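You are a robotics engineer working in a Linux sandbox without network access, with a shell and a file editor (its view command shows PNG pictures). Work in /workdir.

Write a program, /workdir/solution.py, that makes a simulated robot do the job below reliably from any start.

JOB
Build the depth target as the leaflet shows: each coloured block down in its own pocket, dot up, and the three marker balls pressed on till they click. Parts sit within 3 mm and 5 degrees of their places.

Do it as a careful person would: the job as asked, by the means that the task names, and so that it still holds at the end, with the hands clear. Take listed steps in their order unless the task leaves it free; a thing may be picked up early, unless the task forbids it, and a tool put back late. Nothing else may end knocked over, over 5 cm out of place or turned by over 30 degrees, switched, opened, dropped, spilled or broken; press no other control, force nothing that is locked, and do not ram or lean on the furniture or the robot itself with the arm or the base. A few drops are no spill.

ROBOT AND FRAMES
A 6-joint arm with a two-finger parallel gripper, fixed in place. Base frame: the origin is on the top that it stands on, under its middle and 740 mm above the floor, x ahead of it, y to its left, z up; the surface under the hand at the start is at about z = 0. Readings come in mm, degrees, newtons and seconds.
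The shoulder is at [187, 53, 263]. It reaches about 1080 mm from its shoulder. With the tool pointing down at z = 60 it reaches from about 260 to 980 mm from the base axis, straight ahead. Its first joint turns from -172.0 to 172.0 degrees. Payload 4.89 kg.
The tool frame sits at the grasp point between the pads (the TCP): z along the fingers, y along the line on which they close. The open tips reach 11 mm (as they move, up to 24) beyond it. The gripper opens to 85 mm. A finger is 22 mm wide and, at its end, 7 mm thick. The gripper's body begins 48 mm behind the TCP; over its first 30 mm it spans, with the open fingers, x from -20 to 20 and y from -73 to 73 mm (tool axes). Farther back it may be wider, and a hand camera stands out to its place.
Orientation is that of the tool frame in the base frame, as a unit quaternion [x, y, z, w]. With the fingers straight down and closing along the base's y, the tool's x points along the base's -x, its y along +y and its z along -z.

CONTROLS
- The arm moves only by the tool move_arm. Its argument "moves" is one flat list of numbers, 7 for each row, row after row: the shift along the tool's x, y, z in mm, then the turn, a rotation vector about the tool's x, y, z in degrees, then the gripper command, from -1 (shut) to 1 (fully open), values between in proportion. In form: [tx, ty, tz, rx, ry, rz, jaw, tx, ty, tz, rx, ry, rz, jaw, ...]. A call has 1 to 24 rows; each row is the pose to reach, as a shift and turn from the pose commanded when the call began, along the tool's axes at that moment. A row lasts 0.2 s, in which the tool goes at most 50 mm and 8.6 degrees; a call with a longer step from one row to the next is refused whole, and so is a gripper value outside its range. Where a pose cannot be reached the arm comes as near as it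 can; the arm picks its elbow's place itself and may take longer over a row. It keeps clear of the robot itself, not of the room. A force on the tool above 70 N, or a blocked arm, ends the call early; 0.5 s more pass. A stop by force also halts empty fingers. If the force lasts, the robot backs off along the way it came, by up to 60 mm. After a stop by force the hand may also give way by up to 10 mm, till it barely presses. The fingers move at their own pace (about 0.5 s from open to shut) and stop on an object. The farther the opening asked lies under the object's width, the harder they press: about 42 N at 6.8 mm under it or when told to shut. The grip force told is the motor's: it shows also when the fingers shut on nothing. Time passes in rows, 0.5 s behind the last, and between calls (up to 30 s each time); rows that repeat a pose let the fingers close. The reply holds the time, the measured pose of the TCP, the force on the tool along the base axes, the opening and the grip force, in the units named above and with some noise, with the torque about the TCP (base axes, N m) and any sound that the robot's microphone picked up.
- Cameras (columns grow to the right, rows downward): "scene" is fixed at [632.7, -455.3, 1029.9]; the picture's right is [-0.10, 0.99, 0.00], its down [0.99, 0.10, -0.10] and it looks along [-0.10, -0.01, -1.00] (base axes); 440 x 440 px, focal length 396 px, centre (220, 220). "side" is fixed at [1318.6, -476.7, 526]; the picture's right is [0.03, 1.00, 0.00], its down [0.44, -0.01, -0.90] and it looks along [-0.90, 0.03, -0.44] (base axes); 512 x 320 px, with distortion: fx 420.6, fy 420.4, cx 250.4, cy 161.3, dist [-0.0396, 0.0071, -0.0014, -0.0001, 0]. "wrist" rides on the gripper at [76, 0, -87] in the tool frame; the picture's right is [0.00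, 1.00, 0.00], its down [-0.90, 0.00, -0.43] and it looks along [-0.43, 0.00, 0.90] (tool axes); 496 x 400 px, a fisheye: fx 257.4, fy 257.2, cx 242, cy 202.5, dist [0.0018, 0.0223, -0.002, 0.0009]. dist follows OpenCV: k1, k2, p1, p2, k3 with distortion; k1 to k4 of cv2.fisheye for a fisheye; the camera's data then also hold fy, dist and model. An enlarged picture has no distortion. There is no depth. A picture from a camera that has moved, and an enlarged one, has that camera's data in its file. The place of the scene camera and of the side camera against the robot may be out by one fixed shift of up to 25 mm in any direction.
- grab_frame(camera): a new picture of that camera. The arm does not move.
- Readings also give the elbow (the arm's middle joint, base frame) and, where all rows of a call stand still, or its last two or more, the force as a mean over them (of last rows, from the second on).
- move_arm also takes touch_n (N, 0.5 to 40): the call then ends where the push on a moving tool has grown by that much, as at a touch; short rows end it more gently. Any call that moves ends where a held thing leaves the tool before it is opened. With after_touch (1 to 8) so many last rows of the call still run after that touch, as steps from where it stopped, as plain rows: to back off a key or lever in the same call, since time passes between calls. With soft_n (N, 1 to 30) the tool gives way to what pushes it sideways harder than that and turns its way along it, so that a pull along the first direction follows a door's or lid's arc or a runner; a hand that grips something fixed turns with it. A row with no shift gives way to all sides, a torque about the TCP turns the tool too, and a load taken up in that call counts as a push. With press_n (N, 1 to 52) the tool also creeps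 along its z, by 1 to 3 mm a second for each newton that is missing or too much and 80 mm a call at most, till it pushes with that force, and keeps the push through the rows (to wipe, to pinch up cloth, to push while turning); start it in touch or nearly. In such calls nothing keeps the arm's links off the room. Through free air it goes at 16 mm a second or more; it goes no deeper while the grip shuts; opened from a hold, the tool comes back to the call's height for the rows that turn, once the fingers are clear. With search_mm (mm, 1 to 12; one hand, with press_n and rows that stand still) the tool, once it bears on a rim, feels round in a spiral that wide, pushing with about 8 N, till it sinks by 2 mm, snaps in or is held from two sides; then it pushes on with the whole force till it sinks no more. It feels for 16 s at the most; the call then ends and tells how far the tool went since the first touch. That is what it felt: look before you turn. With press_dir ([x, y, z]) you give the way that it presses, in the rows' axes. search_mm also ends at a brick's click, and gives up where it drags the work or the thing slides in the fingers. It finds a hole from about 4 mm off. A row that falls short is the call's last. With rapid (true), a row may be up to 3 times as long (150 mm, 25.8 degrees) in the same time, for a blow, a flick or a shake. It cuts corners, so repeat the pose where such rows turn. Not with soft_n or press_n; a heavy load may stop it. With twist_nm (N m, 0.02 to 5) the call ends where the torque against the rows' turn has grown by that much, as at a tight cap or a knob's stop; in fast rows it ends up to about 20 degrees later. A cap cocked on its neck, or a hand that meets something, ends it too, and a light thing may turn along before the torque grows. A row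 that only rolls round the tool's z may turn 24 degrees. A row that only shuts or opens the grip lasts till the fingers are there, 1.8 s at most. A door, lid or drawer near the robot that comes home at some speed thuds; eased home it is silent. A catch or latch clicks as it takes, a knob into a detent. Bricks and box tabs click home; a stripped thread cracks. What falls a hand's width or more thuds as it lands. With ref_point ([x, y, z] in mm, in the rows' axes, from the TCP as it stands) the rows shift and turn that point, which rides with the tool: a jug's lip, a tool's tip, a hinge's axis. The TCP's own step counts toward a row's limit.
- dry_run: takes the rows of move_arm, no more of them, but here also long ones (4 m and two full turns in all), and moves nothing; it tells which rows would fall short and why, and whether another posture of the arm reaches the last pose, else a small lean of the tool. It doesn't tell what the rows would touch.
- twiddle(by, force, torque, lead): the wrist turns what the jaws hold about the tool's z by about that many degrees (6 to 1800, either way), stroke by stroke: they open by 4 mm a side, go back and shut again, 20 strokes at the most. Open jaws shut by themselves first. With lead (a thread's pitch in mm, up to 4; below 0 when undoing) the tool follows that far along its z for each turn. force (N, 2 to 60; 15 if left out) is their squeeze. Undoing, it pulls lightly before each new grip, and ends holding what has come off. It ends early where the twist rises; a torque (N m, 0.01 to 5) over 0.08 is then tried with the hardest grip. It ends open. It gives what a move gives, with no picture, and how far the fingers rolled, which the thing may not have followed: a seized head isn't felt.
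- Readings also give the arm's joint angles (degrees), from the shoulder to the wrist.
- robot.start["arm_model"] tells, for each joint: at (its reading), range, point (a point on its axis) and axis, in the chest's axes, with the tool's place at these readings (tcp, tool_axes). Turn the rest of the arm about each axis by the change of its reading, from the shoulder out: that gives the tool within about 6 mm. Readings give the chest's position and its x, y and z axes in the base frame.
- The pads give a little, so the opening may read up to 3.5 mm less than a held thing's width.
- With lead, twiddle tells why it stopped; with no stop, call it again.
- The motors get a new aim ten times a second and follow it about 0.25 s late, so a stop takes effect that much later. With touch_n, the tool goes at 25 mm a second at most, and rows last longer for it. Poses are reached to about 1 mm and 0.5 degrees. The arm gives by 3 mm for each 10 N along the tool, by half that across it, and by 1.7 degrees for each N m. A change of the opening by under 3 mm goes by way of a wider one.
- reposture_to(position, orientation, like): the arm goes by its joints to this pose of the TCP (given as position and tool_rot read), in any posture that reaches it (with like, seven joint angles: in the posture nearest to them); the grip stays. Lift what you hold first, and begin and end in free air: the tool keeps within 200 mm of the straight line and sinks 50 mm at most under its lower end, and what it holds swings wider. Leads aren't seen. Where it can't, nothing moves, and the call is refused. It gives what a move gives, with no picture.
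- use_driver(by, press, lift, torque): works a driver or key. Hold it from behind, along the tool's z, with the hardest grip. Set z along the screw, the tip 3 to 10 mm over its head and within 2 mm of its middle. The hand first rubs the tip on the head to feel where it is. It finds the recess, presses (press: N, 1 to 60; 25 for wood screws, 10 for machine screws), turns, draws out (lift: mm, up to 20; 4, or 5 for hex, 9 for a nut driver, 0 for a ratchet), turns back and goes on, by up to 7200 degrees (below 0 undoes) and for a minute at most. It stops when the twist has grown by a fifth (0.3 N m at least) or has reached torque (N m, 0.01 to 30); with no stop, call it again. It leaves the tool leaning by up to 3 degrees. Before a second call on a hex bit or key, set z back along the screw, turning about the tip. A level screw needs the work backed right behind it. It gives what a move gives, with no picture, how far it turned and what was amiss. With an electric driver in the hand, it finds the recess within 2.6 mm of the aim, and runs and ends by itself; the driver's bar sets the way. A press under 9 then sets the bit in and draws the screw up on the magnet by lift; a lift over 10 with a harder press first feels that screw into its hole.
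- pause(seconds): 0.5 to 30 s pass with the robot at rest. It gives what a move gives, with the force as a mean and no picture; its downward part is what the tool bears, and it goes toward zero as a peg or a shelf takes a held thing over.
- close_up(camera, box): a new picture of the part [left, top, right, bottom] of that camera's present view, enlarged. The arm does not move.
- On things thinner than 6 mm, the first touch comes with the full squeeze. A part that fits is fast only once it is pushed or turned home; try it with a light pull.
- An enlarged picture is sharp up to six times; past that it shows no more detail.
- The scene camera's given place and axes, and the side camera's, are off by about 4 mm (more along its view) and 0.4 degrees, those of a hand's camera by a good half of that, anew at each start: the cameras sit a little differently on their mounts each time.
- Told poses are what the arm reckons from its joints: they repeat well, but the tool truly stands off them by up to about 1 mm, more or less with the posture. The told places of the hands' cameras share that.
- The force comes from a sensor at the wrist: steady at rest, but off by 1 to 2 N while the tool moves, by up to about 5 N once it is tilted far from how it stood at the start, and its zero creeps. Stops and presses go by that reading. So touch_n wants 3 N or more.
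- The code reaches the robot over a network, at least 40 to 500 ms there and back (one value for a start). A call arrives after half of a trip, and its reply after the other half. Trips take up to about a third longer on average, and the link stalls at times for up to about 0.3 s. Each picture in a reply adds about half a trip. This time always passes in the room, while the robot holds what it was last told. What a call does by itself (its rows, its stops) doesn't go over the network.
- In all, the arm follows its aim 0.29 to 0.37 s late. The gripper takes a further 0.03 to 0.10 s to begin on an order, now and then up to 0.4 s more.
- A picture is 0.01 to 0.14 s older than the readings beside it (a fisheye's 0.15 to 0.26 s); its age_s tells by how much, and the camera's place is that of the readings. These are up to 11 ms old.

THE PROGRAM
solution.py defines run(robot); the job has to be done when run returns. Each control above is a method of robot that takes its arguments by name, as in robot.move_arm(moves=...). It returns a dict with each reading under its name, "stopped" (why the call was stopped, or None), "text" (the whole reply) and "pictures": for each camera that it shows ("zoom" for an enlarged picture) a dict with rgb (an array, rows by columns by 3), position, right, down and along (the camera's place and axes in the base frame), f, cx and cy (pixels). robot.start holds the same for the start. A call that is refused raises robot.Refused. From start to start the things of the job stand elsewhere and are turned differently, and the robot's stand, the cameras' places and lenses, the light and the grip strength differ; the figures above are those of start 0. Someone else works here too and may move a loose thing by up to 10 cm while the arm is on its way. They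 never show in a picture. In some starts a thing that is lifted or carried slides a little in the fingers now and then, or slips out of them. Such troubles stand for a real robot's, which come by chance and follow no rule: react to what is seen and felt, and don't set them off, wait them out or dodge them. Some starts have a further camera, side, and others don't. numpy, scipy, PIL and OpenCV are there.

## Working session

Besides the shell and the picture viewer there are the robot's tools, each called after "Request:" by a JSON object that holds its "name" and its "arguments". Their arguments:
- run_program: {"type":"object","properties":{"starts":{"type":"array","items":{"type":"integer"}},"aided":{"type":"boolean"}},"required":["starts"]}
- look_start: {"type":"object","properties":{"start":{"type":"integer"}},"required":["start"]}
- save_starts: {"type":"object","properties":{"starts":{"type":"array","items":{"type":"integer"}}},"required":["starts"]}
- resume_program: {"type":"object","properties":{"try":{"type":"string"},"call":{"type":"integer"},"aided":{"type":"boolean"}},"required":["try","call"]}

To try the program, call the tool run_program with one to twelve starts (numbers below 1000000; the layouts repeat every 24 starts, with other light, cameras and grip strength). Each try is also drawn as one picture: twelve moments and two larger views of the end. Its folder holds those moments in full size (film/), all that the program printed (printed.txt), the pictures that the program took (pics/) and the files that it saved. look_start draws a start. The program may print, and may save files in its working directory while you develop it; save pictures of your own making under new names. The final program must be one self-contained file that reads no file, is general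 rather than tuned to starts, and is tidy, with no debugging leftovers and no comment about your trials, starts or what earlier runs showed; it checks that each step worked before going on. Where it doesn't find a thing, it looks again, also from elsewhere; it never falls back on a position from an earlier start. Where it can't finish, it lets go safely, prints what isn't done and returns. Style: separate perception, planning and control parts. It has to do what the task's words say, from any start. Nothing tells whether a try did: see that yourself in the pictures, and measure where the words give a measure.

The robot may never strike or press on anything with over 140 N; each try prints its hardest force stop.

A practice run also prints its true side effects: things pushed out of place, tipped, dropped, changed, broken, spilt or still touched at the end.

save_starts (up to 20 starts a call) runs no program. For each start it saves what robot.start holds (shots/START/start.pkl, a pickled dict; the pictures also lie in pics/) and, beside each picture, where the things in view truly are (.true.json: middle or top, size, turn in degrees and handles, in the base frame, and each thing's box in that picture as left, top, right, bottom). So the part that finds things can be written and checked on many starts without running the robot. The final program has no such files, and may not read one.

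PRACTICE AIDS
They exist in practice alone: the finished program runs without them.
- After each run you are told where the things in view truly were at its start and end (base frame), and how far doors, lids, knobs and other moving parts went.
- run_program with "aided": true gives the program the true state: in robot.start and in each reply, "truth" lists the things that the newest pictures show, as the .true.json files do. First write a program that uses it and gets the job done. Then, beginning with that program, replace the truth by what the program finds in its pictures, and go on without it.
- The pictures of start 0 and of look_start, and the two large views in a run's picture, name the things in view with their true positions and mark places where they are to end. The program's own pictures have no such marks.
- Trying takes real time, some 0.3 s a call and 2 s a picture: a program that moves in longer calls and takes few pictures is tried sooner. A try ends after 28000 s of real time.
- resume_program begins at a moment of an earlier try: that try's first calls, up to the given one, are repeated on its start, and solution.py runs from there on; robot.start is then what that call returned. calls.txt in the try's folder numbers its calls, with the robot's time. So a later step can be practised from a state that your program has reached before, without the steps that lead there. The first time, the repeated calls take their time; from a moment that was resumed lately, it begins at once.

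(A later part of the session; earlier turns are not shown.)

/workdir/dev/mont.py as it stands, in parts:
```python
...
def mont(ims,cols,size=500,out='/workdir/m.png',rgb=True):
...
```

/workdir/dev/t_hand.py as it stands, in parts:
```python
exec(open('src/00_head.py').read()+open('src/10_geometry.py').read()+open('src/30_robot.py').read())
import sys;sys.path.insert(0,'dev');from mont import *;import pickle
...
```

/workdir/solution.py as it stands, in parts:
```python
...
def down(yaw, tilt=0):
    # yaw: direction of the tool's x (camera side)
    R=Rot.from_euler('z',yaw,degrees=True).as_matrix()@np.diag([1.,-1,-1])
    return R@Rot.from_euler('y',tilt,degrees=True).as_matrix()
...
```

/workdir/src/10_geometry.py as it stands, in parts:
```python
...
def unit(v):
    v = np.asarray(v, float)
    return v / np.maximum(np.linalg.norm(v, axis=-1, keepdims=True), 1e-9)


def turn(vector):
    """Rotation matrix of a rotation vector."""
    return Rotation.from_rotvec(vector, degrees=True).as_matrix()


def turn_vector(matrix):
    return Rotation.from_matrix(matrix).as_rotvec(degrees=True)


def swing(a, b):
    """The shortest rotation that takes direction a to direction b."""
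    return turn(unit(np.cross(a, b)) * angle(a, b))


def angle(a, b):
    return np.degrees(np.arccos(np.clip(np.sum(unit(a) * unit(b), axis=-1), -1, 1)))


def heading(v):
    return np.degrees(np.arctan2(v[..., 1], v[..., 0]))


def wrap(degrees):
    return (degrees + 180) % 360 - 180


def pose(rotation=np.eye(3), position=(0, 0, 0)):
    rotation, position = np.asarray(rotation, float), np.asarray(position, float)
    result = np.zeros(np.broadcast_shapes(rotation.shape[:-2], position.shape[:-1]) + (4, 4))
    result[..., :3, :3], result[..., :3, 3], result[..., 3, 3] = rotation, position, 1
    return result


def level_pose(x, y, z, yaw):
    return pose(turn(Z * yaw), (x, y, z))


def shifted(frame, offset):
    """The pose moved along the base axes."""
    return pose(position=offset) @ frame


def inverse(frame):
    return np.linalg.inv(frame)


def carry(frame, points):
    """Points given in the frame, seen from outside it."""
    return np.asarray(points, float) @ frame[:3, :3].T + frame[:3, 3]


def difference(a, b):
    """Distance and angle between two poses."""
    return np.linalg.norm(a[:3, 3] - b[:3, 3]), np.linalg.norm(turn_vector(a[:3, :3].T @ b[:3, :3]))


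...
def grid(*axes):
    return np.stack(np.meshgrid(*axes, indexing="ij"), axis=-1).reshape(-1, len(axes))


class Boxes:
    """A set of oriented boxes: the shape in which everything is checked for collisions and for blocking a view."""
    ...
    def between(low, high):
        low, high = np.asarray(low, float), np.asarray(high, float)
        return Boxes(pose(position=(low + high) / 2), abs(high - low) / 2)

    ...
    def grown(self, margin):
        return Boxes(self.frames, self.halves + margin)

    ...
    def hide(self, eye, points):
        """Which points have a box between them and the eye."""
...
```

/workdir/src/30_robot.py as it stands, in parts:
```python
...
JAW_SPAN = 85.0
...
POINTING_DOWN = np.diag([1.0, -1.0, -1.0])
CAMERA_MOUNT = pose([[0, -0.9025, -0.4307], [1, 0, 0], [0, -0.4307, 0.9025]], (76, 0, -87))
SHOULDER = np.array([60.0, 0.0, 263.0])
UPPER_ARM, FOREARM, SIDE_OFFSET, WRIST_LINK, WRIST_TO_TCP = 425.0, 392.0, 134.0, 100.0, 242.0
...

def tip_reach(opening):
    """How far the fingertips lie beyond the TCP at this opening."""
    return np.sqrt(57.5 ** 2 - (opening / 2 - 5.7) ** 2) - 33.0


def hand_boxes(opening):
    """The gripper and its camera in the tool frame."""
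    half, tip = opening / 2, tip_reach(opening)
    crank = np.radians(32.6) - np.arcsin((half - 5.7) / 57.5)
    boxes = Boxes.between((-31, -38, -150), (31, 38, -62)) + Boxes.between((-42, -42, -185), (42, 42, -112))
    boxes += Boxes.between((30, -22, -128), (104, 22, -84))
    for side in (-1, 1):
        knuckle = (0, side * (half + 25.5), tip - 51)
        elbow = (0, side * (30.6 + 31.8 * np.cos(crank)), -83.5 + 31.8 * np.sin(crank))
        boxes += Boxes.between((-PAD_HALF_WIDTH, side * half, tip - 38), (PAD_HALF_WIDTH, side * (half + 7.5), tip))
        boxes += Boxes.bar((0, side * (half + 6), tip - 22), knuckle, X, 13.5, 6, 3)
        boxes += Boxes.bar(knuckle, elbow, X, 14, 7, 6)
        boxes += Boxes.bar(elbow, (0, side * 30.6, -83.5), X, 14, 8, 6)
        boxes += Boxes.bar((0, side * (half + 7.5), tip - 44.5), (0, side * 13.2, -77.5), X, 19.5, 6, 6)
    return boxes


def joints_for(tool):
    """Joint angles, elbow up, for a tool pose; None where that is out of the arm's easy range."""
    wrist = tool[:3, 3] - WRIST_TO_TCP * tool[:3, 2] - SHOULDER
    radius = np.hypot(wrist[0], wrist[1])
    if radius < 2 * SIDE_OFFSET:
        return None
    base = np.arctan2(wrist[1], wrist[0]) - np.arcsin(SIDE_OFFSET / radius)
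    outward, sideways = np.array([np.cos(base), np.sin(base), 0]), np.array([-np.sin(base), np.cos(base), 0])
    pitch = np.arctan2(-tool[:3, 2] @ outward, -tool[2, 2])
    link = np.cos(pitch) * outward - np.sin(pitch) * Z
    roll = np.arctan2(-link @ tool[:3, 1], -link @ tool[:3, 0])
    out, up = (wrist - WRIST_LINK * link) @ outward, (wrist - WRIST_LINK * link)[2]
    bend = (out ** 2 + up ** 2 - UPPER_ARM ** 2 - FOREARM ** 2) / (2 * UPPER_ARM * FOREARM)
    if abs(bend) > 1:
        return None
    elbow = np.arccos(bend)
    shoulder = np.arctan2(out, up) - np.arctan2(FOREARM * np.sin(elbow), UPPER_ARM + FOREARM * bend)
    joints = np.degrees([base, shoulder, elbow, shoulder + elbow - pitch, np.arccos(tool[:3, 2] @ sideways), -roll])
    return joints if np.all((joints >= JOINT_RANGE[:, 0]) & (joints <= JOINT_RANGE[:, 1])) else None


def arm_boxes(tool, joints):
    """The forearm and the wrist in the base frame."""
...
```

View /workdir/m.png

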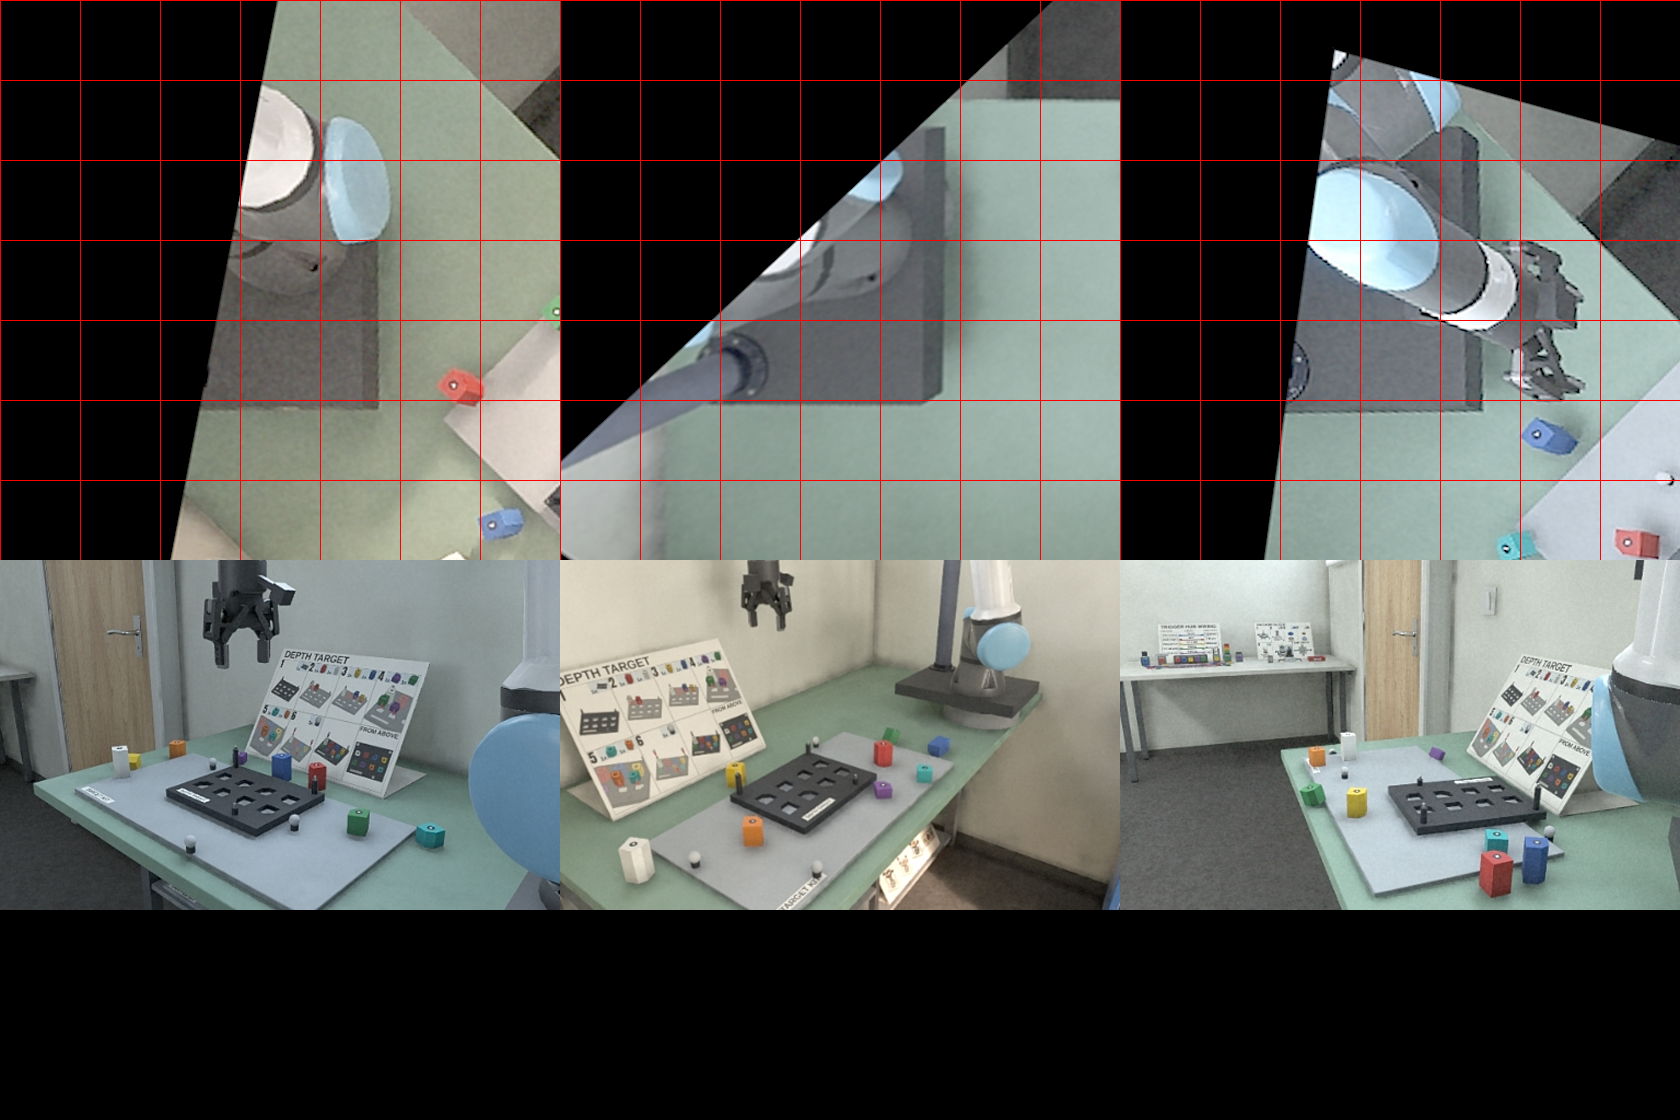

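```bash
cd /workdir; python3 - <<'E'
s=open('src/30_robot.py').read()
s=s.replace("""    boxes = Boxes.between((-31, -38, -150), (31, 38, -62)) + Boxes.between((-42, -42, -185), (42, 42, -112))
    boxes += Boxes.between((30, -22, -128), (104, 22, -84))
""","""    boxes = Boxes.between((-16, -42, -105), (16, 42, -62)) + Boxes.between((-16, -24, -62), (16, 24, -48))
    boxes += Boxes.between((-40, -40, -185), (40, 40, -100)) + Boxes.between((-57, -19, -128), (-35, 19, -83))
""")
s=s.replace('"""The gripper and its camera in the tool frame."""','"""The gripper in the tool frame."""')
s=s.replace("""        boxes += Boxes.bar((0, side * (half + 6), tip - 22), knuckle, X, 13.5, 6, 3)
""","""        boxes += Boxes.between((-8, side * (half + 7), tip - 44), (8, side * (half + 14), tip - 5))
        boxes += Boxes.bar((0, side * (half + 9), tip - 30), knuckle, X, 9, 6)
""")
s=s.replace("""

def tip_reach""","""
CAMERA_BODY = Boxes.between((38, -20, -135), (99, 20, -82))
STAND = (Boxes.between((-170, -220, 0), (162, 152, 106)) + Boxes.between((-25, -85, 100), (145, 85, 345))
         + Boxes.between((-125, -205, 100), (-35, -115, 1200)))


def tip_reach""")
s=s.replace("radius < 2 * SIDE_OFFSET","radius < 1.5 * SIDE_OFFSET")
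open('src/30_robot.py','w').write(s)
E
cat > src/20_kit.py <<'E'

# ======================================================================================================================
# The kit, as the leaflet shows it
# ======================================================================================================================

BLOCK_HALF, BLOCK_CUT, DOT_RADIUS, DOT_CORE = 16.0, 11.0, 7.0, 2.4
BALL_RADIUS, SOCKET_RADIUS, SOCKET_TOP, BALL_FOOT = 9.5, 7.5, 7.0, 18.5
POCKET_HALF, POCKET_CUT, POCKET_DEPTH = 16.45, 11.35, 10.0
PLATE_HALF, PLATE_THICKNESS = np.array([125.0, 97.0]), 16.0
LABEL_LOW, LABEL_HIGH = np.array([-102.65, -87.15]), np.array([-17.35, -72.95])
POST_RADIUS, PIN_LENGTH = 6.0, 9.0
BOARD_HALF, BOARD_THICKNESS = np.array([310.0, 160.0]), 10.0
LEAFLET_HALF_WIDTH, LEAFLET_TOP, LEAFLET_DEPTH = 210.0, np.array([0.0, 141.0, 265.0]), 193.0

# The plate's frame lies in the middle of its top, with the label at its lower left.
# In the leaflet's order: colour, height, the pocket's middle, and the turn that takes the cut corner there from +x+y.
BLOCK_STEPS = (("red", 54, (-30, 30), -90), ("white", 66, (-90, 30), 0),
               ("yellow", 48, (90, 30), 180), ("blue", 60, (30, 30), 90),
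               ("purple", 24, (-30, -30), 0), ("green", 36, (-90, -30), 90),
               ("teal", 30, (90, -30), -90), ("orange", 42, (30, -30), 180))
POST_SHOULDERS = np.array([(-110, 83, 44), (110, 83, 29), (60, -83, 14)], float)


def keyed_square(half, cut):
    return np.array([(half, -half), (half, half - cut), (half - cut, half), (-half, half), (-half, -half)], float)


def rectangle(low, high):
    return np.array([low, (high[0], low[1]), high, (low[0], high[1])], float)


def raised(points, z):
    return np.column_stack([points, np.full(len(points), float(z))])


def along_sides(corners, spacing, inset):
    """Points along the sides of a closed polygon, with the sides' directions."""
    pieces = [along_line(a, b, spacing, inset) for a, b in zip(corners, np.roll(corners, -1, axis=0))]
    return tuple(np.concatenate(column) for column in zip(*pieces))


def along_line(a, b, spacing, inset):
    length, direction = np.linalg.norm(b - a), unit(b - a)
    steps = np.linspace(inset, length - inset, max(2, int(length / spacing)))
    return a + steps[:, None] * direction, np.tile(direction, (len(steps), 1))


def around(middle, u, v, radius, count):
    """Points on a circle, with its directions there."""
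    t = np.arange(count)[:, None] * 2 * np.pi / count
    return middle + radius * (np.cos(t) * u + np.sin(t) * v), np.cos(t) * v - np.sin(t) * u


def inside(polygon, points, margin):
    sides = unit(np.roll(polygon, -1, axis=0) - polygon)
    offset = points[:, None, :2] - polygon[:, :2]
    return (sides[:, 0] * offset[..., 1] - sides[:, 1] * offset[..., 0] > margin).all(axis=1)


def on_level(eye, points, z):
    """Where the rays from the eye through the points meet the level z."""
    return eye + (points - eye) * ((z - eye[2]) / (points[..., 2:] - eye[2]))


def joined(pieces):
    return tuple(np.concatenate(column) for column in zip(*pieces))


# Each shape gives the outline that an eye sees of it, in the shape's frame, as points, directions and signs.
# A sign of 1 says that the edge is brighter on its left, -1 on its right, 0 that this is not known.


class Block:
    """A square prism with one corner cut. Its frame lies in its middle, with the dot towards +z."""

    def __init__(self, colour, height):
        self.colour, self.foot = colour, height / 2
        self.section = keyed_square(BLOCK_HALF, BLOCK_CUT)
        self.corners = np.vstack([raised(self.section, self.foot), raised(self.section, -self.foot)])
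        self.boxes = Boxes(pose(), (BLOCK_HALF, BLOCK_HALF, self.foot))
        sides = unit(np.roll(self.section, -1, axis=0) - self.section)
        self.normals = np.vstack([raised(sides[:, ::-1] * (1, -1), 0), Z, -Z])
        self.offsets = (self.normals @ self.corners.T).max(axis=1)
        edges = []
        for k in range(5):
            following = (k + 1) % 5
            for a, b, faces in ((k, following, (k, 5)), (k + 5, following + 5, (k, 6)), (k, k + 5, (k, (k - 1) % 5))):
                points, directions = along_line(self.corners[a], self.corners[b], 3.0, 2.0)
                edges.append((points, directions, np.tile(faces, (len(points), 1))))
        self.points, self.directions, self.faces = joined(edges)

    def facing(self, eye):
        """For each face, the sine of the angle under which the eye sees it."""
        return (self.normals @ eye - self.offsets) / np.linalg.norm(eye)

    def outline(self, eye):
        facing = self.facing(eye)[self.faces]
        seen = (facing.max(axis=1) > 0.06) & ((facing.min(axis=1) < 0) | (facing.min(axis=1) > 0.06))
        return self.points[seen], self.directions[seen], np.zeros(seen.sum())

    def lowest(self, frame):
        return carry(frame, self.corners)[:, 2].min()


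class Ball:
    """A sphere on a black socket. Its frame lies in the sphere's middle, with the socket towards -z."""

    colour, foot = "grey", BALL_FOOT
    boxes = Boxes.between((-BALL_RADIUS, -BALL_RADIUS, -BALL_FOOT), (BALL_RADIUS, BALL_RADIUS, BALL_RADIUS))

    def outline(self, eye):
        view = unit(eye)
        across = unit(np.cross(Z, view + 1e-6 * X))
        near = np.cross(across, Z)
        dip = BALL_RADIUS ** 2 / np.linalg.norm(eye)
        rim, rim_ways = around(dip * view, across, np.cross(view, across), np.sqrt(BALL_RADIUS ** 2 - dip ** 2), 40)
        keep = (rim[:, 2] > -SOCKET_TOP + 1) | (view[2] > 0.15)
        base, base_ways = around(-BALL_FOOT * Z, near, across, SOCKET_RADIUS, 28)
        contour = (base @ near) * view[2] >= 0
        socket = [(base[contour], base_ways[contour] * np.sign(view[2]))]
        socket.append(along_line(SOCKET_RADIUS * across - BALL_FOOT * Z, SOCKET_RADIUS * across - 8 * Z, 1.5, 1.0))
        socket.append(along_line(-SOCKET_RADIUS * across - 8 * Z, -SOCKET_RADIUS * across - BALL_FOOT * Z, 1.5, 1.0))
        points, ways = joined(socket)
        clear = np.linalg.norm(np.cross(unit(points - eye), eye), axis=1) > BALL_RADIUS + 0.8
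        return joined([(rim[keep], rim_ways[keep], np.zeros(keep.sum())),
                       (points[clear], ways[clear], -np.ones(clear.sum()))])

    def lowest(self, frame):
        upright = frame[2, 2]
        socket = -BALL_FOOT * upright - SOCKET_RADIUS * np.sqrt(max(0.0, 1 - upright ** 2))
        return frame[2, 3] + min(-BALL_RADIUS, socket)


class Plate:
    """The black plate with its white pocket floors, its label and its posts."""

    pockets = [carry(level_pose(*middle, 0, yaw), raised(keyed_square(POCKET_HALF, POCKET_CUT), 0))
               for _, _, middle, yaw in BLOCK_STEPS]
    slab = Boxes.between((*-PLATE_HALF, -PLATE_THICKNESS), (*PLATE_HALF, 0))
    posts = [Boxes.between((x - POST_RADIUS, y - POST_RADIUS, 0), (x + POST_RADIUS, y + POST_RADIUS, z + PIN_LENGTH))
             for x, y, z in POST_SHOULDERS]

    def outline(self, eye):
        label, label_ways = along_sides(raised(rectangle(LABEL_LOW, LABEL_HIGH), 0), 3.0, 1.5)
        pieces = [(label, label_ways, np.ones(len(label)))]
        for pocket in self.pockets:
            rim, ways = along_sides(pocket, 3.0, 2.0)
            over_floor = inside(pocket, on_level(eye, rim, -POCKET_DEPTH), 0.4)
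            pieces.append((rim[over_floor], ways[over_floor], np.ones(over_floor.sum())))
        border, ways = along_sides(raised(rectangle(-PLATE_HALF, PLATE_HALF), 0), 4.0, 3.0)
        far = np.cross(ways, eye - border)[:, 2] > 0
        border[~far, 2] = -PLATE_THICKNESS
        keep = far | (np.arange(len(far)) % 3 == 0)
        points, ways, signs = joined(pieces + [(border[keep], ways[keep], -np.ones(keep.sum()))])
        clear = ~sum(self.posts, Boxes()).grown(1.5).hide(eye, points)
        return points[clear], ways[clear], signs[clear]


PLATE, BALL = Plate(), Ball()


@dataclass(eq=False)
class Part:
    """A block or a ball, and where it was last seen."""
    name: str
    shape: object
    frame: np.ndarray = None
    seat: np.ndarray = None
    fitted: bool = False

    @property
    def is_ball(self):
        return self.shape is BALL


def kit_parts():
    """The parts in the order of the leaflet, each with its seat in the plate's frame."""
    blocks = [Part(f"{colour} block", Block(colour, height), seat=level_pose(*middle, height / 2 - POCKET_DEPTH, yaw))
              for colour, height, middle, yaw in BLOCK_STEPS]
    return blocks + [Part(f"ball for the {name} post", BALL, seat=pose(position=shoulder + BALL_FOOT * Z))
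                     for name, shoulder in zip(("tall", "middle", "short"), POST_SHOULDERS)]


@dataclass
class World:
    """What is known of the table. The board's frame lies on its top, the leaflet's in the middle of its foot."""
    plate: np.ndarray = None
    board: np.ndarray = None
    leaflet: np.ndarray = None
    parts: list = field(default_factory=kit_parts)

    def ground(self):
        boxes = Boxes.between((-2000, -2000, -200), (2000, 2000, 0))
        if self.board is not None:
            boxes += Boxes.between((*-BOARD_HALF, -BOARD_THICKNESS), (*BOARD_HALF, 0)).at(self.board)
        if self.plate is not None:
            boxes += PLATE.slab.at(self.plate)
        return boxes

    def things(self, without=None):
        """The posts and the parts."""
        boxes = Boxes() if self.plate is None else sum(PLATE.posts, Boxes()).at(self.plate)
        for part in self.parts:
            if part is not without and part.frame is not None:
                boxes += part.shape.boxes.at(part.frame)
        return boxes

    def panel(self):
        if self.leaflet is None:
            return Boxes()
        return Boxes.bar(4 * Y, LEAFLET_TOP + 4 * Y, X, LEAFLET_HALF_WIDTH + 3, 6).at(self.leaflet)

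    def room(self):
        """The robot's stand, the leaflet and the wall behind it."""
        if self.leaflet is None:
            return STAND
        base = Boxes.between((-LEAFLET_HALF_WIDTH, 0, 0), (LEAFLET_HALF_WIDTH, LEAFLET_DEPTH, 6))
        wall = Boxes.between((-2000, LEAFLET_DEPTH, 0), (2000, LEAFLET_DEPTH + 500, 2000))
        return STAND + self.panel() + (base + wall).at(self.leaflet)

    def obstacles(self, without=None):
        return self.ground() + self.things(without) + self.room()

    def level_at(self, point):
        """Height of the table, the board or the plate under a point."""
        for frame, half in ((self.plate, PLATE_HALF), (self.board, BOARD_HALF)):
            if np.all(abs(carry(inverse(frame), point)[:2]) < half):
                return frame[2, 3]
        return 0.0

E
cat > src/50_routes.py <<'E'

# ======================================================================================================================
# Planning: routes and viewpoints
# ======================================================================================================================

ROW_SHIFT, ROW_TURN = 45.0, 8.0
TRAVEL_LEVEL = 95.0
ROUTE_MARGIN = 10.0
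JOINT_COST = np.array([1.5, 2.0, 1.5, 1.0, 1.0, 0.5])


def tool_pointing(yaw, direction=-Z):
    """Tool orientation with the camera's side at this yaw, swung from straight down to point in the direction."""
    return swing(-Z, direction) @ turn(Z * yaw) @ POINTING_DOWN


def moving_boxes(tool, opening, load=Boxes()):
    """The arm, the hand and its load (given in the tool frame) at a tool pose; None where it is out of reach."""
    joints = joints_for(tool)
    if joints is None:
        return None
    return (hand_boxes(opening) + CAMERA_BODY + load).at(tool) + arm_boxes(tool, joints)


def clearance(tool, opening, obstacles, load=Boxes()):
    boxes = moving_boxes(tool, opening, load)
    return -np.inf if boxes is None else boxes.gap(obstacles)


def effort(a, b):
    """A measure of the arm's way between two tool poses."""
    start, goal = joints_for(a), joints_for(b)
    return np.inf if goal is None else 0.0 if start is None else abs(goal - start) @ JOINT_COST


def straight(a, b, step=ROW_SHIFT, winding=0):
    """Tool poses from a (left out) to b, close enough for rows; the lean and the yaw change evenly."""
    leans = [turn_vector(swing(-Z, frame[:3, 2])) for frame in (a, b)]
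    yaws = [heading(turn(-vector) @ frame[:3, 0]) for vector, frame in zip(leans, (a, b))]
    spin = wrap(yaws[1] - yaws[0]) + 360 * winding
    rotation = np.hypot(1.2 * np.linalg.norm(leans[1] - leans[0]), spin) + 0.3 * np.linalg.norm(leans[1] - leans[0])
    count = max(1, int(np.ceil(max(np.linalg.norm(b[:3, 3] - a[:3, 3]) / step, rotation / ROW_TURN))))
    t = np.arange(1, count + 1)[:, None] / count
    rotations = turn(leans[0] + t * (leans[1] - leans[0])) @ turn(Z * (yaws[0] + t * spin)) @ POINTING_DOWN
    return list(pose(rotations, a[:3, 3] + t * (b[:3, 3] - a[:3, 3])))


def leg(a, b, step):
    """The straight way that the joints can follow without meeting a limit, or None."""
    for winding in (0, 1, -1):
        poses = straight(a, b, step, winding)
        joints = [joints_for(tool) for tool in poses]
        if all(j is not None for j in joints):
            start = joints_for(a)
            track = np.array(joints if start is None else [start] + joints)
            if abs(np.diff(track, axis=0)).max(initial=0) < 45:
                return poses
    return None


def lifted(tool, opening, load, level):
    """The pose raised until all of the hand is above the level, and drawn in if the arm is too short for that."""
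    boxes = (hand_boxes(opening) + CAMERA_BODY + load).at(tool)
    lowest = (boxes.frames[:, 2, 3] - np.sum(abs(boxes.frames[:, 2, :3]) * boxes.halves, axis=1)).min()
    inward = unit((SHOULDER - tool[:3, 3]) * (1, 1, 0))
    poses = [shifted(tool, Z * max(0.0, level - lowest) + inward * back) for back in (0, 10, 25, 50, 90)]
    return next((p for p in poses if joints_for(p) is not None), poses[0])


def route(start, goal, world, opening, load=Boxes(), without=None, step=ROW_SHIFT):
    """Legs of tool poses that lead clear of everything: up, across above the parts, and down. None if there is none."""
    obstacles = world.obstacles(without)
    ends = [gap for gap in (clearance(tool, opening, obstacles, load) for tool in (start, goal)) if gap > -np.inf]
    margin = min(ROUTE_MARGIN, min(ends, default=0) - 1.5)
    middle = (start[:3, 3] + goal[:3, 3]) / 2 if world.plate is None else world.plate[:3, 3]
    for level, detour in itertools.product((TRAVEL_LEVEL, 170, 290), (False, True)):
        up, over = (lifted(tool, opening, load, level) for tool in (start, goal))
        stops = [start, up, over, goal]
        if detour:
            stops[2:2] = [pose(tool[:3, :3], (*middle[:2], max(up[2, 3], over[2, 3]))) for tool in (up, over)]
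        legs = [leg(a, b, step) for a, b in zip(stops, stops[1:]) if b is goal or max(difference(a, b)) > 1]
        if all(poses is not None for poses in legs):
            if all(clearance(tool, opening, obstacles, load) > margin for poses in legs for tool in poses):
                return legs
    return None


def direction_at(azimuth, slant):
    return turn(Z * azimuth) @ turn(Y * slant) @ Z


def viewpoints(start, target, directions, distance, world, part=None, yaws=range(0, 360, 30), sight=13.0):
    """Tool poses, the nearest first, at which the hand's camera has a free view of the target from one of the
    directions. The target then lies `sight` degrees off the tool's axis, towards the fingers."""
    options = []
    for direction, yaw in itertools.product(directions, yaws):
        level = tool_pointing(yaw)
        rotation = swing(level @ turn(-Y * sight) @ Z, -direction) @ level
        tool = pose(rotation, target + distance * direction - rotation @ CAMERA_MOUNT[:3, 3])
        options.append((effort(start, tool) + angle(rotation[:, 2], -Z), tool, direction))
    obstacles, blockers = world.obstacles(), world.things(part) + world.panel()
    probes = target + np.vstack([np.zeros(3), 14 * grid([-1, 1], [-1, 1], [0])])
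    found = []
    for cost, tool, direction in sorted(options, key=lambda option: option[0]):
        if cost < np.inf and clearance(tool, JAW_SPAN, obstacles) > 2 * ROUTE_MARGIN:
            if part is None or not blockers.hide(target + distance * direction, probes).any():
                yield tool
            else:
                found.append(tool)
    yield from found

E
cat > src/60_control.py <<'E'

# ======================================================================================================================
# Control
# ======================================================================================================================

MAX_ROWS = 24


class Trouble(Exception):
    """A step didn't work; the text says how."""


class Arm:
    """The robot's controls in terms of poses. Rows are reckoned from the measured pose, so errors don't add up."""

    def __init__(self, robot):
        self.robot = robot
        self.opening = JAW_SPAN
        self._note(robot.start)

    def _note(self, reply):
        self.reply = reply
        self.tool = pose(Rotation.from_quat(reply["tool_rot"]).as_matrix(), reply["position"])
        self.width = reply["grip_width"]
        self.force = np.array(reply.get("mean force") or reply["contact_force"], float)

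    def move(self, poses, **options):
        """One call through the poses. Returns why it was stopped, or None."""
        relative = inverse(self.tool) @ np.array(poses)
        jaw = np.full(len(poses), np.clip(2 * self.opening / JAW_SPAN - 1, -1, 1))
        rows = np.column_stack([relative[:, :3, 3], turn_vector(relative[:, :3, :3]), jaw])
        try:
            self._note(self.robot.move_arm(moves=rows.ravel().tolist(), **options))
        except self.robot.Refused as refusal:
            raise Trouble(f"a move was refused: {refusal}") from refusal
        return self.reply["stopped"]

    def follow(self, legs):
        """Travels through free air, resting briefly at each corner."""
        poses = [tool for poses in legs for tool in poses + poses[-1:]]
        while poses:
            count = min(len(poses), MAX_ROWS - 4)
            stopped = self.move(poses[:count])
            if stopped:
                raise Trouble(f"the arm was stopped on its way: {stopped}")
            poses = poses[count:]

    def go_straight(self, goal, step=ROW_SHIFT):
        self.follow([straight(self.tool, goal, step)])

    def set_opening(self, opening):
        self.opening = opening
        self.move([self.tool] * 2)

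E
cat > dev/build.py <<'E'
import glob,sys
def source(skip=()):
    return ''.join(open(f).read() for f in sorted(glob.glob('/workdir/src/*.py')) if not any(k in f for k in skip))
if __name__=='__main__':
    s=source()
    for f in sys.argv[1:]: s+='\n'+open(f).read()
    open('/workdir/solution.py','w').write(s.rstrip()+'\n')
E
cat > dev/collect.py <<'E'
import pickle
def fisheye_px(P):
    r=np.hypot(P[:,0],P[:,1]); th=np.arctan2(r,P[:,2]); k=[0.0018,0.0223,-0.002,0.0009]
    d=th*(1+k[0]*th**2+k[1]*th**4+k[2]*th**6+k[3]*th**8)/np.maximum(r,1e-9)
    return np.c_[242+257.4*P[:,0]*d,202.5+257.2*P[:,1]*d]
def run(robot):
    arm=Arm(robot); W=World(); log=[]; truth={}
    def note(r):
        for t in r.get('truth',[]):
            k=t['name'] if 'ball' not in t['name'] else 'ball%d_%d'%tuple(t['centre'][:2]); truth[k]=t
    def pic(tag,cam='wrist',pts=None):
        if pts is None: r=robot.grab_frame(camera=cam)
        else:
            uv=fisheye_px(carry(inverse(arm.tool@CAMERA_MOUNT),pts)); lo=np.clip(uv.min(0),0,[496,400]);hi=np.clip(uv.max(0),0,[496,400])
            r=robot.close_up(camera=cam,box=[int(v) for v in (*lo,*hi)])
        if len(log)<4: print(r.keys(), r['text'][:300])
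        note(r); log.append(dict(tag=tag,pic=list(r['pictures'].values())[0],tool=arm.tool,width=arm.width))
    def ring(target,radius):
        eye=carry(arm.tool,CAMERA_MOUNT[:3,3]); d=unit(target-eye); u=unit(np.cross(d,arm.tool[:3,1]))
        return around(target,u,np.cross(d,u),radius,12)[0]
    def go(gen):
        for k,tool in zip(range(6),gen):
            legs=route(arm.tool,tool,W,85)
            if legs: arm.follow(legs); return True
        print('NO ROUTE'); return False
    note(robot.start)
    arm.go_straight(pose(arm.tool[:3,:3],[*arm.tool[:2,3],400]))
    out=unit((arm.tool[:3,3]-SHOULDER)*[1,1,0]); arm.go_straight(pose(arm.tool[:3,:3],SHOULDER*[1,1,0]+out*400+Z*400))
    pic('scene','scene')
    t=truth['target plate']; W.plate=level_pose(*t['centre'][:2],26,t['yaw'])
    yaw=135 if t['centre'][1]<-300 else 180
    if 'target kit board' in truth: t=truth['target kit board']; W.board=level_pose(*t['centre'][:2],10,t['yaw'])
    else: W.board=level_pose(*t['centre'][:2],10,yaw)@pose(position=(0,-40,0))
    W.leaflet=W.board@pose(position=(0,245,-10))
    byaw=heading(W.board[:3,0]); yaws=None
    for s,aim in ((300,300),(100,200),(-100,-200),(-300,-300)):
        target=carry(W.board,(aim,15,10)); ok=False
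        for back in range(0,400,25):
            eye=carry(W.board,(s+back,15,500)); d=eye-target
            if go(viewpoints(arm.tool,target,[unit(d)],np.linalg.norm(d),W,yaws=yaws or (byaw+90,byaw-90),sight=7)): break
        pic('survey',pts=ring(target,265))
        if abs(s)==100: pic('wide')
    if 'leaflet' in truth: t=truth['leaflet']; W.leaflet=level_pose(*t['centre'][:2],0,t['yaw'])@pose(position=(0,-96.5,0))
    print(sorted(truth))
    balls=[t for k,t in truth.items() if k.startswith('ball')]
    for p in W.parts:
        t=balls.pop() if p.is_ball else truth[p.name]; p.frame=level_pose(*t['centre'],t['yaw']); p.t=t
    for yaw in (0,120,240):
        target=W.plate[:3,3]
        go(viewpoints(arm.tool,target,[direction_at(yaw,15)],300,W,yaws=[yaw,yaw+20]))
        pic('plate',pts=ring(target,150))
    rng=np.random.default_rng(int(W.plate[0,3])); todo=[p for p in W.parts if p.t['tilt'] or 'white' in p.name or 'green' in p.name or p is W.parts[-1] or rng.random()<0.15]
    for p in todo:
        target=np.array(p.t['centre']); used=[]
        for k in range(2):
            dirs=[d for d in (direction_at(a,30) for a in range(0,360,30)) if all(angle(d,u)>45 for u in used)]
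            if go(viewpoints(arm.tool,target,dirs,230,W,part=p)):
                used.append(unit(carry(arm.tool,CAMERA_MOUNT[:3,3])-target)); pic(('part',p.t),pts=ring(target,62))
    pickle.dump(dict(log=log,truth=truth),open('data.pkl','wb'))
E
python3 dev/build.py dev/collect.py; python3 -c "import solution"
```

```text
(no output)
```

Request:
{"name": "run_program", "arguments": {"starts": [4,22], "aided": true}}

```text
start 4: the program ran to its end; ended at 90 s after 45 calls; force stops 0; side effects: none; picture: runs/007_start4/film.png
truly, at the start (base frame, mm): target plate middle [505.0, -356.0, 45.0], turned 135.0 degrees; white block middle [555.0, -561.0, 43.0], turned -136.0 degrees; red block middle [246.0, -184.0, 37.0], turned -42.0 degrees; blue block middle [294.0, -368.0, 30.0], turned -71.0 degrees; yellow block middle [725.0, -407.0, 34.0], turned 12.0 degrees; green block middle [375.0, -84.0, 28.0], turned -49.0 degrees; purple block middle [597.0, -148.0, 18.0], turned 104.0 degrees; orange block middle [824.0, -462.0, 31.0], turned -58.0 degrees; teal block middle [544.0, -81.0, 15.0], turned -126.0 degrees; marker ball middle [751.0, -569.0, 9.0], turned -156.0 degrees; marker ball middle [623.0, -286.0, 24.0], turned 121.0 degrees; marker ball middle [677.0, -251.0, 24.0], turned -60.0 degrees; leaflet middle [298.0, -624.0, 133.0], turned 135.0 degrees
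truly, at the end (base frame, mm): target plate middle [505.0, -356.0, 45.0], turned 135.0 degrees; white block middle [555.0, -561.0, 43.0], turned -136.0 degrees; red block middle [246.0, -184.0, 37.0], turned -42.0 degrees; blue block middle [294.0, -368.0, 30.0], turned -71.0 degrees; yellow block middle [725.0, -407.0, 34.0], turned 12.0 degrees; green block middle [375.0, -84.0, 28.0], turned -49.0 degrees; purple block middle [597.0, -148.0, 18.0], turned 104.0 degrees; orange block middle [824.0, -462.0, 31.0], turned -58.0 degrees; teal block middle [544.0, -81.0, 15.0], turned -126.0 degrees; marker ball middle [751.0, -569.0, 9.0], turned -156.0 degrees; marker ball middle [623.0, -286.0, 24.0], turned 121.0 degrees; marker ball middle [677.0, -251.0, 24.0], turned -60.0 degrees; target kit board middle [533.0, -328.0, 5.0], turned 135.0 degrees; leaflet middle [298.0, -624.0, 133.0], turned 135.0 degrees
dict_keys(['stopped', 'text', 'taken', 'truth', 'pictures']) taken
dict_keys(['stopped', 'text', '1.36 times; it has an f, cx and cy of its own', 'truth', 'pictures']) 1.36 times; it has an f, cx and cy of its own
dict_keys(['stopped', 'text', '1.38 times; it has an f, cx and cy of its own', 'truth', 'pictures']) 1.38 times; it has an f, cx and cy of its own
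dict_keys(['stopped', 'text', 'taken', 'truth', 'pictures']) taken
NO ROUTE
NO ROUTE
['ball623_-286', 'ball677_-251', 'ball751_-569', 'blue block', 'green block', 'leaflet', 'orange block', 'purple block', 'red block', 'target kit board', 'target plate', 'teal block', 'white block', 'yellow block']

start 22: the program ran to its end; ended at 43 s after 24 calls; force stops 0; side effects: none; picture: runs/007_start22/film.png
truly, at the start (base frame, mm): target plate middle [501.0, -375.0, 45.0], turned -36.0 degrees; white block middle [717.0, -691.0, 16.0], turned -148.0 degrees; red block middle [433.0, -118.0, 37.0], turned 85.0 degrees; blue block middle [591.0, -199.0, 40.0], turned 125.0 degrees; yellow block middle [661.0, -537.0, 34.0], turned -65.0 degrees; green block middle [531.0, -154.0, 28.0], turned 129.0 degrees; purple block middle [579.0, -550.0, 22.0], turned 77.0 degrees; orange block middle [791.0, -390.0, 31.0], turned -58.0 degrees; teal block middle [478.0, -52.0, 25.0], turned 153.0 degrees; marker ball middle [781.0, -476.0, 24.0], turned -47.0 degrees; marker ball middle [394.0, -35.0, 14.0], turned 161.0 degrees; marker ball middle [340.0, -154.0, 24.0], turned 4.0 degrees
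truly, at the end (base frame, mm): target plate middle [501.0, -375.0, 45.0], turned -36.0 degrees; white block middle [717.0, -691.0, 16.0], turned -148.0 degrees; red block middle [433.0, -118.0, 37.0], turned 85.0 degrees; blue block middle [591.0, -199.0, 40.0], turned 125.0 degrees; yellow block middle [661.0, -537.0, 34.0], turned -65.0 degrees; green block middle [531.0, -154.0, 28.0], turned 129.0 degrees; purple block middle [579.0, -550.0, 22.0], turned 77.0 degrees; orange block middle [791.0, -390.0, 31.0], turned -58.0 degrees; teal block middle [478.0, -52.0, 25.0], turned 153.0 degrees; marker ball middle [781.0, -476.0, 24.0], turned -47.0 degrees; marker ball middle [394.0, -35.0, 14.0], turned 161.0 degrees; marker ball middle [340.0, -154.0, 24.0], turned 4.0 degrees; target kit board middle [549.0, -328.0, 5.0], turned 135.0 degrees
dict_keys(['stopped', 'text', 'taken', 'truth', 'pictures']) taken
dict_keys(['stopped', 'text', '1.36 times; it has an f, cx and cy of its own', 'truth', 'pictures']) 1.36 times; it has an f, cx and cy of its own
dict_keys(['stopped', 'text', '1.39 times; it has an f, cx and cy of its own', 'truth', 'pictures']) 1.39 times; it has an f, cx and cy of its own
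dict_keys(['stopped', 'text', 'taken', 'truth', 'pictures']) taken
NO ROUTE
NO ROUTE
['ball340_-154', 'ball394_-35', 'ball781_-476', 'blue block', 'green block', 'orange block', 'purple block', 'red block', 'target kit board', 'target plate', 'teal block', 'white block', 'yellow block']
NO ROUTE
NO ROUTE
NO ROUTE
NO ROUTE
NO ROUTE
NO ROUTE
```

```bash
cd /workdir; cat > dev/env.py <<'E'
import sys;sys.path.insert(0,'/workdir/dev');from mont import *;import pickle,json,glob,time,build
exec(build.source())
np.set_printoptions(precision=2,suppress=True,linewidth=170)
E
python3 - <<'E'
exec(open('dev/env.py').read())
ims=[]
for s in (4,22):
    D=pickle.load(open(f'runs/007_start{s}/data.pkl','rb'))
    for l in D['log']: print(s,l['tag'] if isinstance(l['tag'],str) else l['tag'][1]['name'],l['tool'][:3,3],joints_for(l['tool']))
    if s==4: ims=[l['pic']['rgb'] for l in D['log']]
mont(ims[:20],5,380)
E
```

```text
4 scene [ 165.6 -386.   400. ] [-94.27 -15.59 110.06  94.59  89.99 -94.27]
4 survey [355.9 -80.3 414.8] [-35.25 -27.85 115.17  86.12  96.84 -80.29]
4 survey [ 483.8 -208.6  416.6] [-39.65   2.8   89.31  79.93  95.73 -85.3 ]
4 wide [ 483.8 -208.6  416.6] [-39.65   2.8   89.31  79.93  95.73 -85.3 ]
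4 survey [ 653.2 -376.8  416.9] [-40.63  22.16  71.3  104.48  98.   -85.03]
4 wide [ 653.2 -376.8  416.9] [-40.63  22.16  71.3  104.48  98.   -85.03]
4 survey [ 752.6 -476.4  414.4] [-41.62  53.89  16.59  75.68  97.14 -86.28]
4 plate [ 507.3 -373.6  230.7] [-53.28  19.5   98.35 112.83  89.73 107.82]
4 plate [ 505.2 -357.2  230.7] [-52.18  15.19 106.26 123.69  90.33   7.98]
4 plate [ 505.9 -355.   231.6] [ -52.94   16.    104.05  119.01   88.14 -113.11]
4 white block [ 544.7 -501.4  168.9] [-57.21  30.94 105.16 161.34  89.53 -81.36]
4 white block [ 605.1 -476.9  141.6] [ -40.11   45.76   79.38  124.88  127.58 -136.27]
4 blue block [ 379.8 -318.1  130. ] [ -45.     23.36  116.45  121.03  123.29 -105.44]
4 blue block [ 304.9 -400.9  164.4] [ -79.14   15.78  113.55  111.36   82.65 -113.42]
4 purple block [ 587.2 -161.3  157.3] [-38.76  19.28 114.35 130.69  73.12 -99.43]
4 purple block [ 608.7 -115.9  153.2] [-18.66  21.8  116.59 148.4  106.38  12.91]
4 green block [453.3 -57.2 140.4] [-13.82  16.45 120.52 114.57 113.26  28.2 ]
4 green block [433.7 -93.7 154.1] [ -34.36   11.27  121.08  107.41   90.11 -100.35]
4 marker ball [ 589.4 -276.   158. ] [ -47.38   21.72  115.88  147.93   73.5  -102.6 ]
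4 marker ball [ 597.2 -263.8  159. ] [-34.36  23.66 114.41 153.61 101.58  80.67]
4 marker ball [ 705.  -530.6  135.1] [-46.57  48.98  76.83 150.2   97.19  96.3 ]
4 marker ball [ 652.5 -570.3  108.2] [-63.5   51.6   77.33 140.32  54.13 155.99]
22 scene [449.1  94.1 400. ] [ -5.96 -15.5  109.97  94.47  90.    -6.08]
22 survey [352.  -98.7 414.4] [-38.46 -27.66 115.19  86.5   97.04 -83.41]
22 survey [ 479.6 -227.2  417. ] [-41.48   3.28  88.82  80.32  96.24 -87.35]
22 wide [ 479.6 -227.2  417. ] [-41.48   3.28  88.82  80.32  96.24 -87.35]
22 survey [ 648.7 -396.5  417.4] [-42.25  23.09  69.88 104.04  97.51 -86.35]
22 wide [ 648.7 -396.5  417.4] [-42.25  23.09  69.88 104.04  97.51 -86.35]
22 survey [ 656.3 -587.   414.5] [-56.14  49.69  24.41  78.62  81.88  78.46]
22 plate [ 502.  -393.1  231.3] [-54.76  20.6   96.68 112.2   89.97 106.34]
22 plate [ 502.  -375.9  232. ] [-53.67  16.35 104.39 122.68  90.15   6.33]
22 plate [ 501.4 -374.   231.7] [ -54.4    17.    102.72  118.85   88.3  -114.16]
22 white block [ 692.6 -612.2  128.2] [ -52.44   53.82   72.59  158.19   91.37 -105.96]
22 white block [ 742.6 -613.1  128.4] None
```

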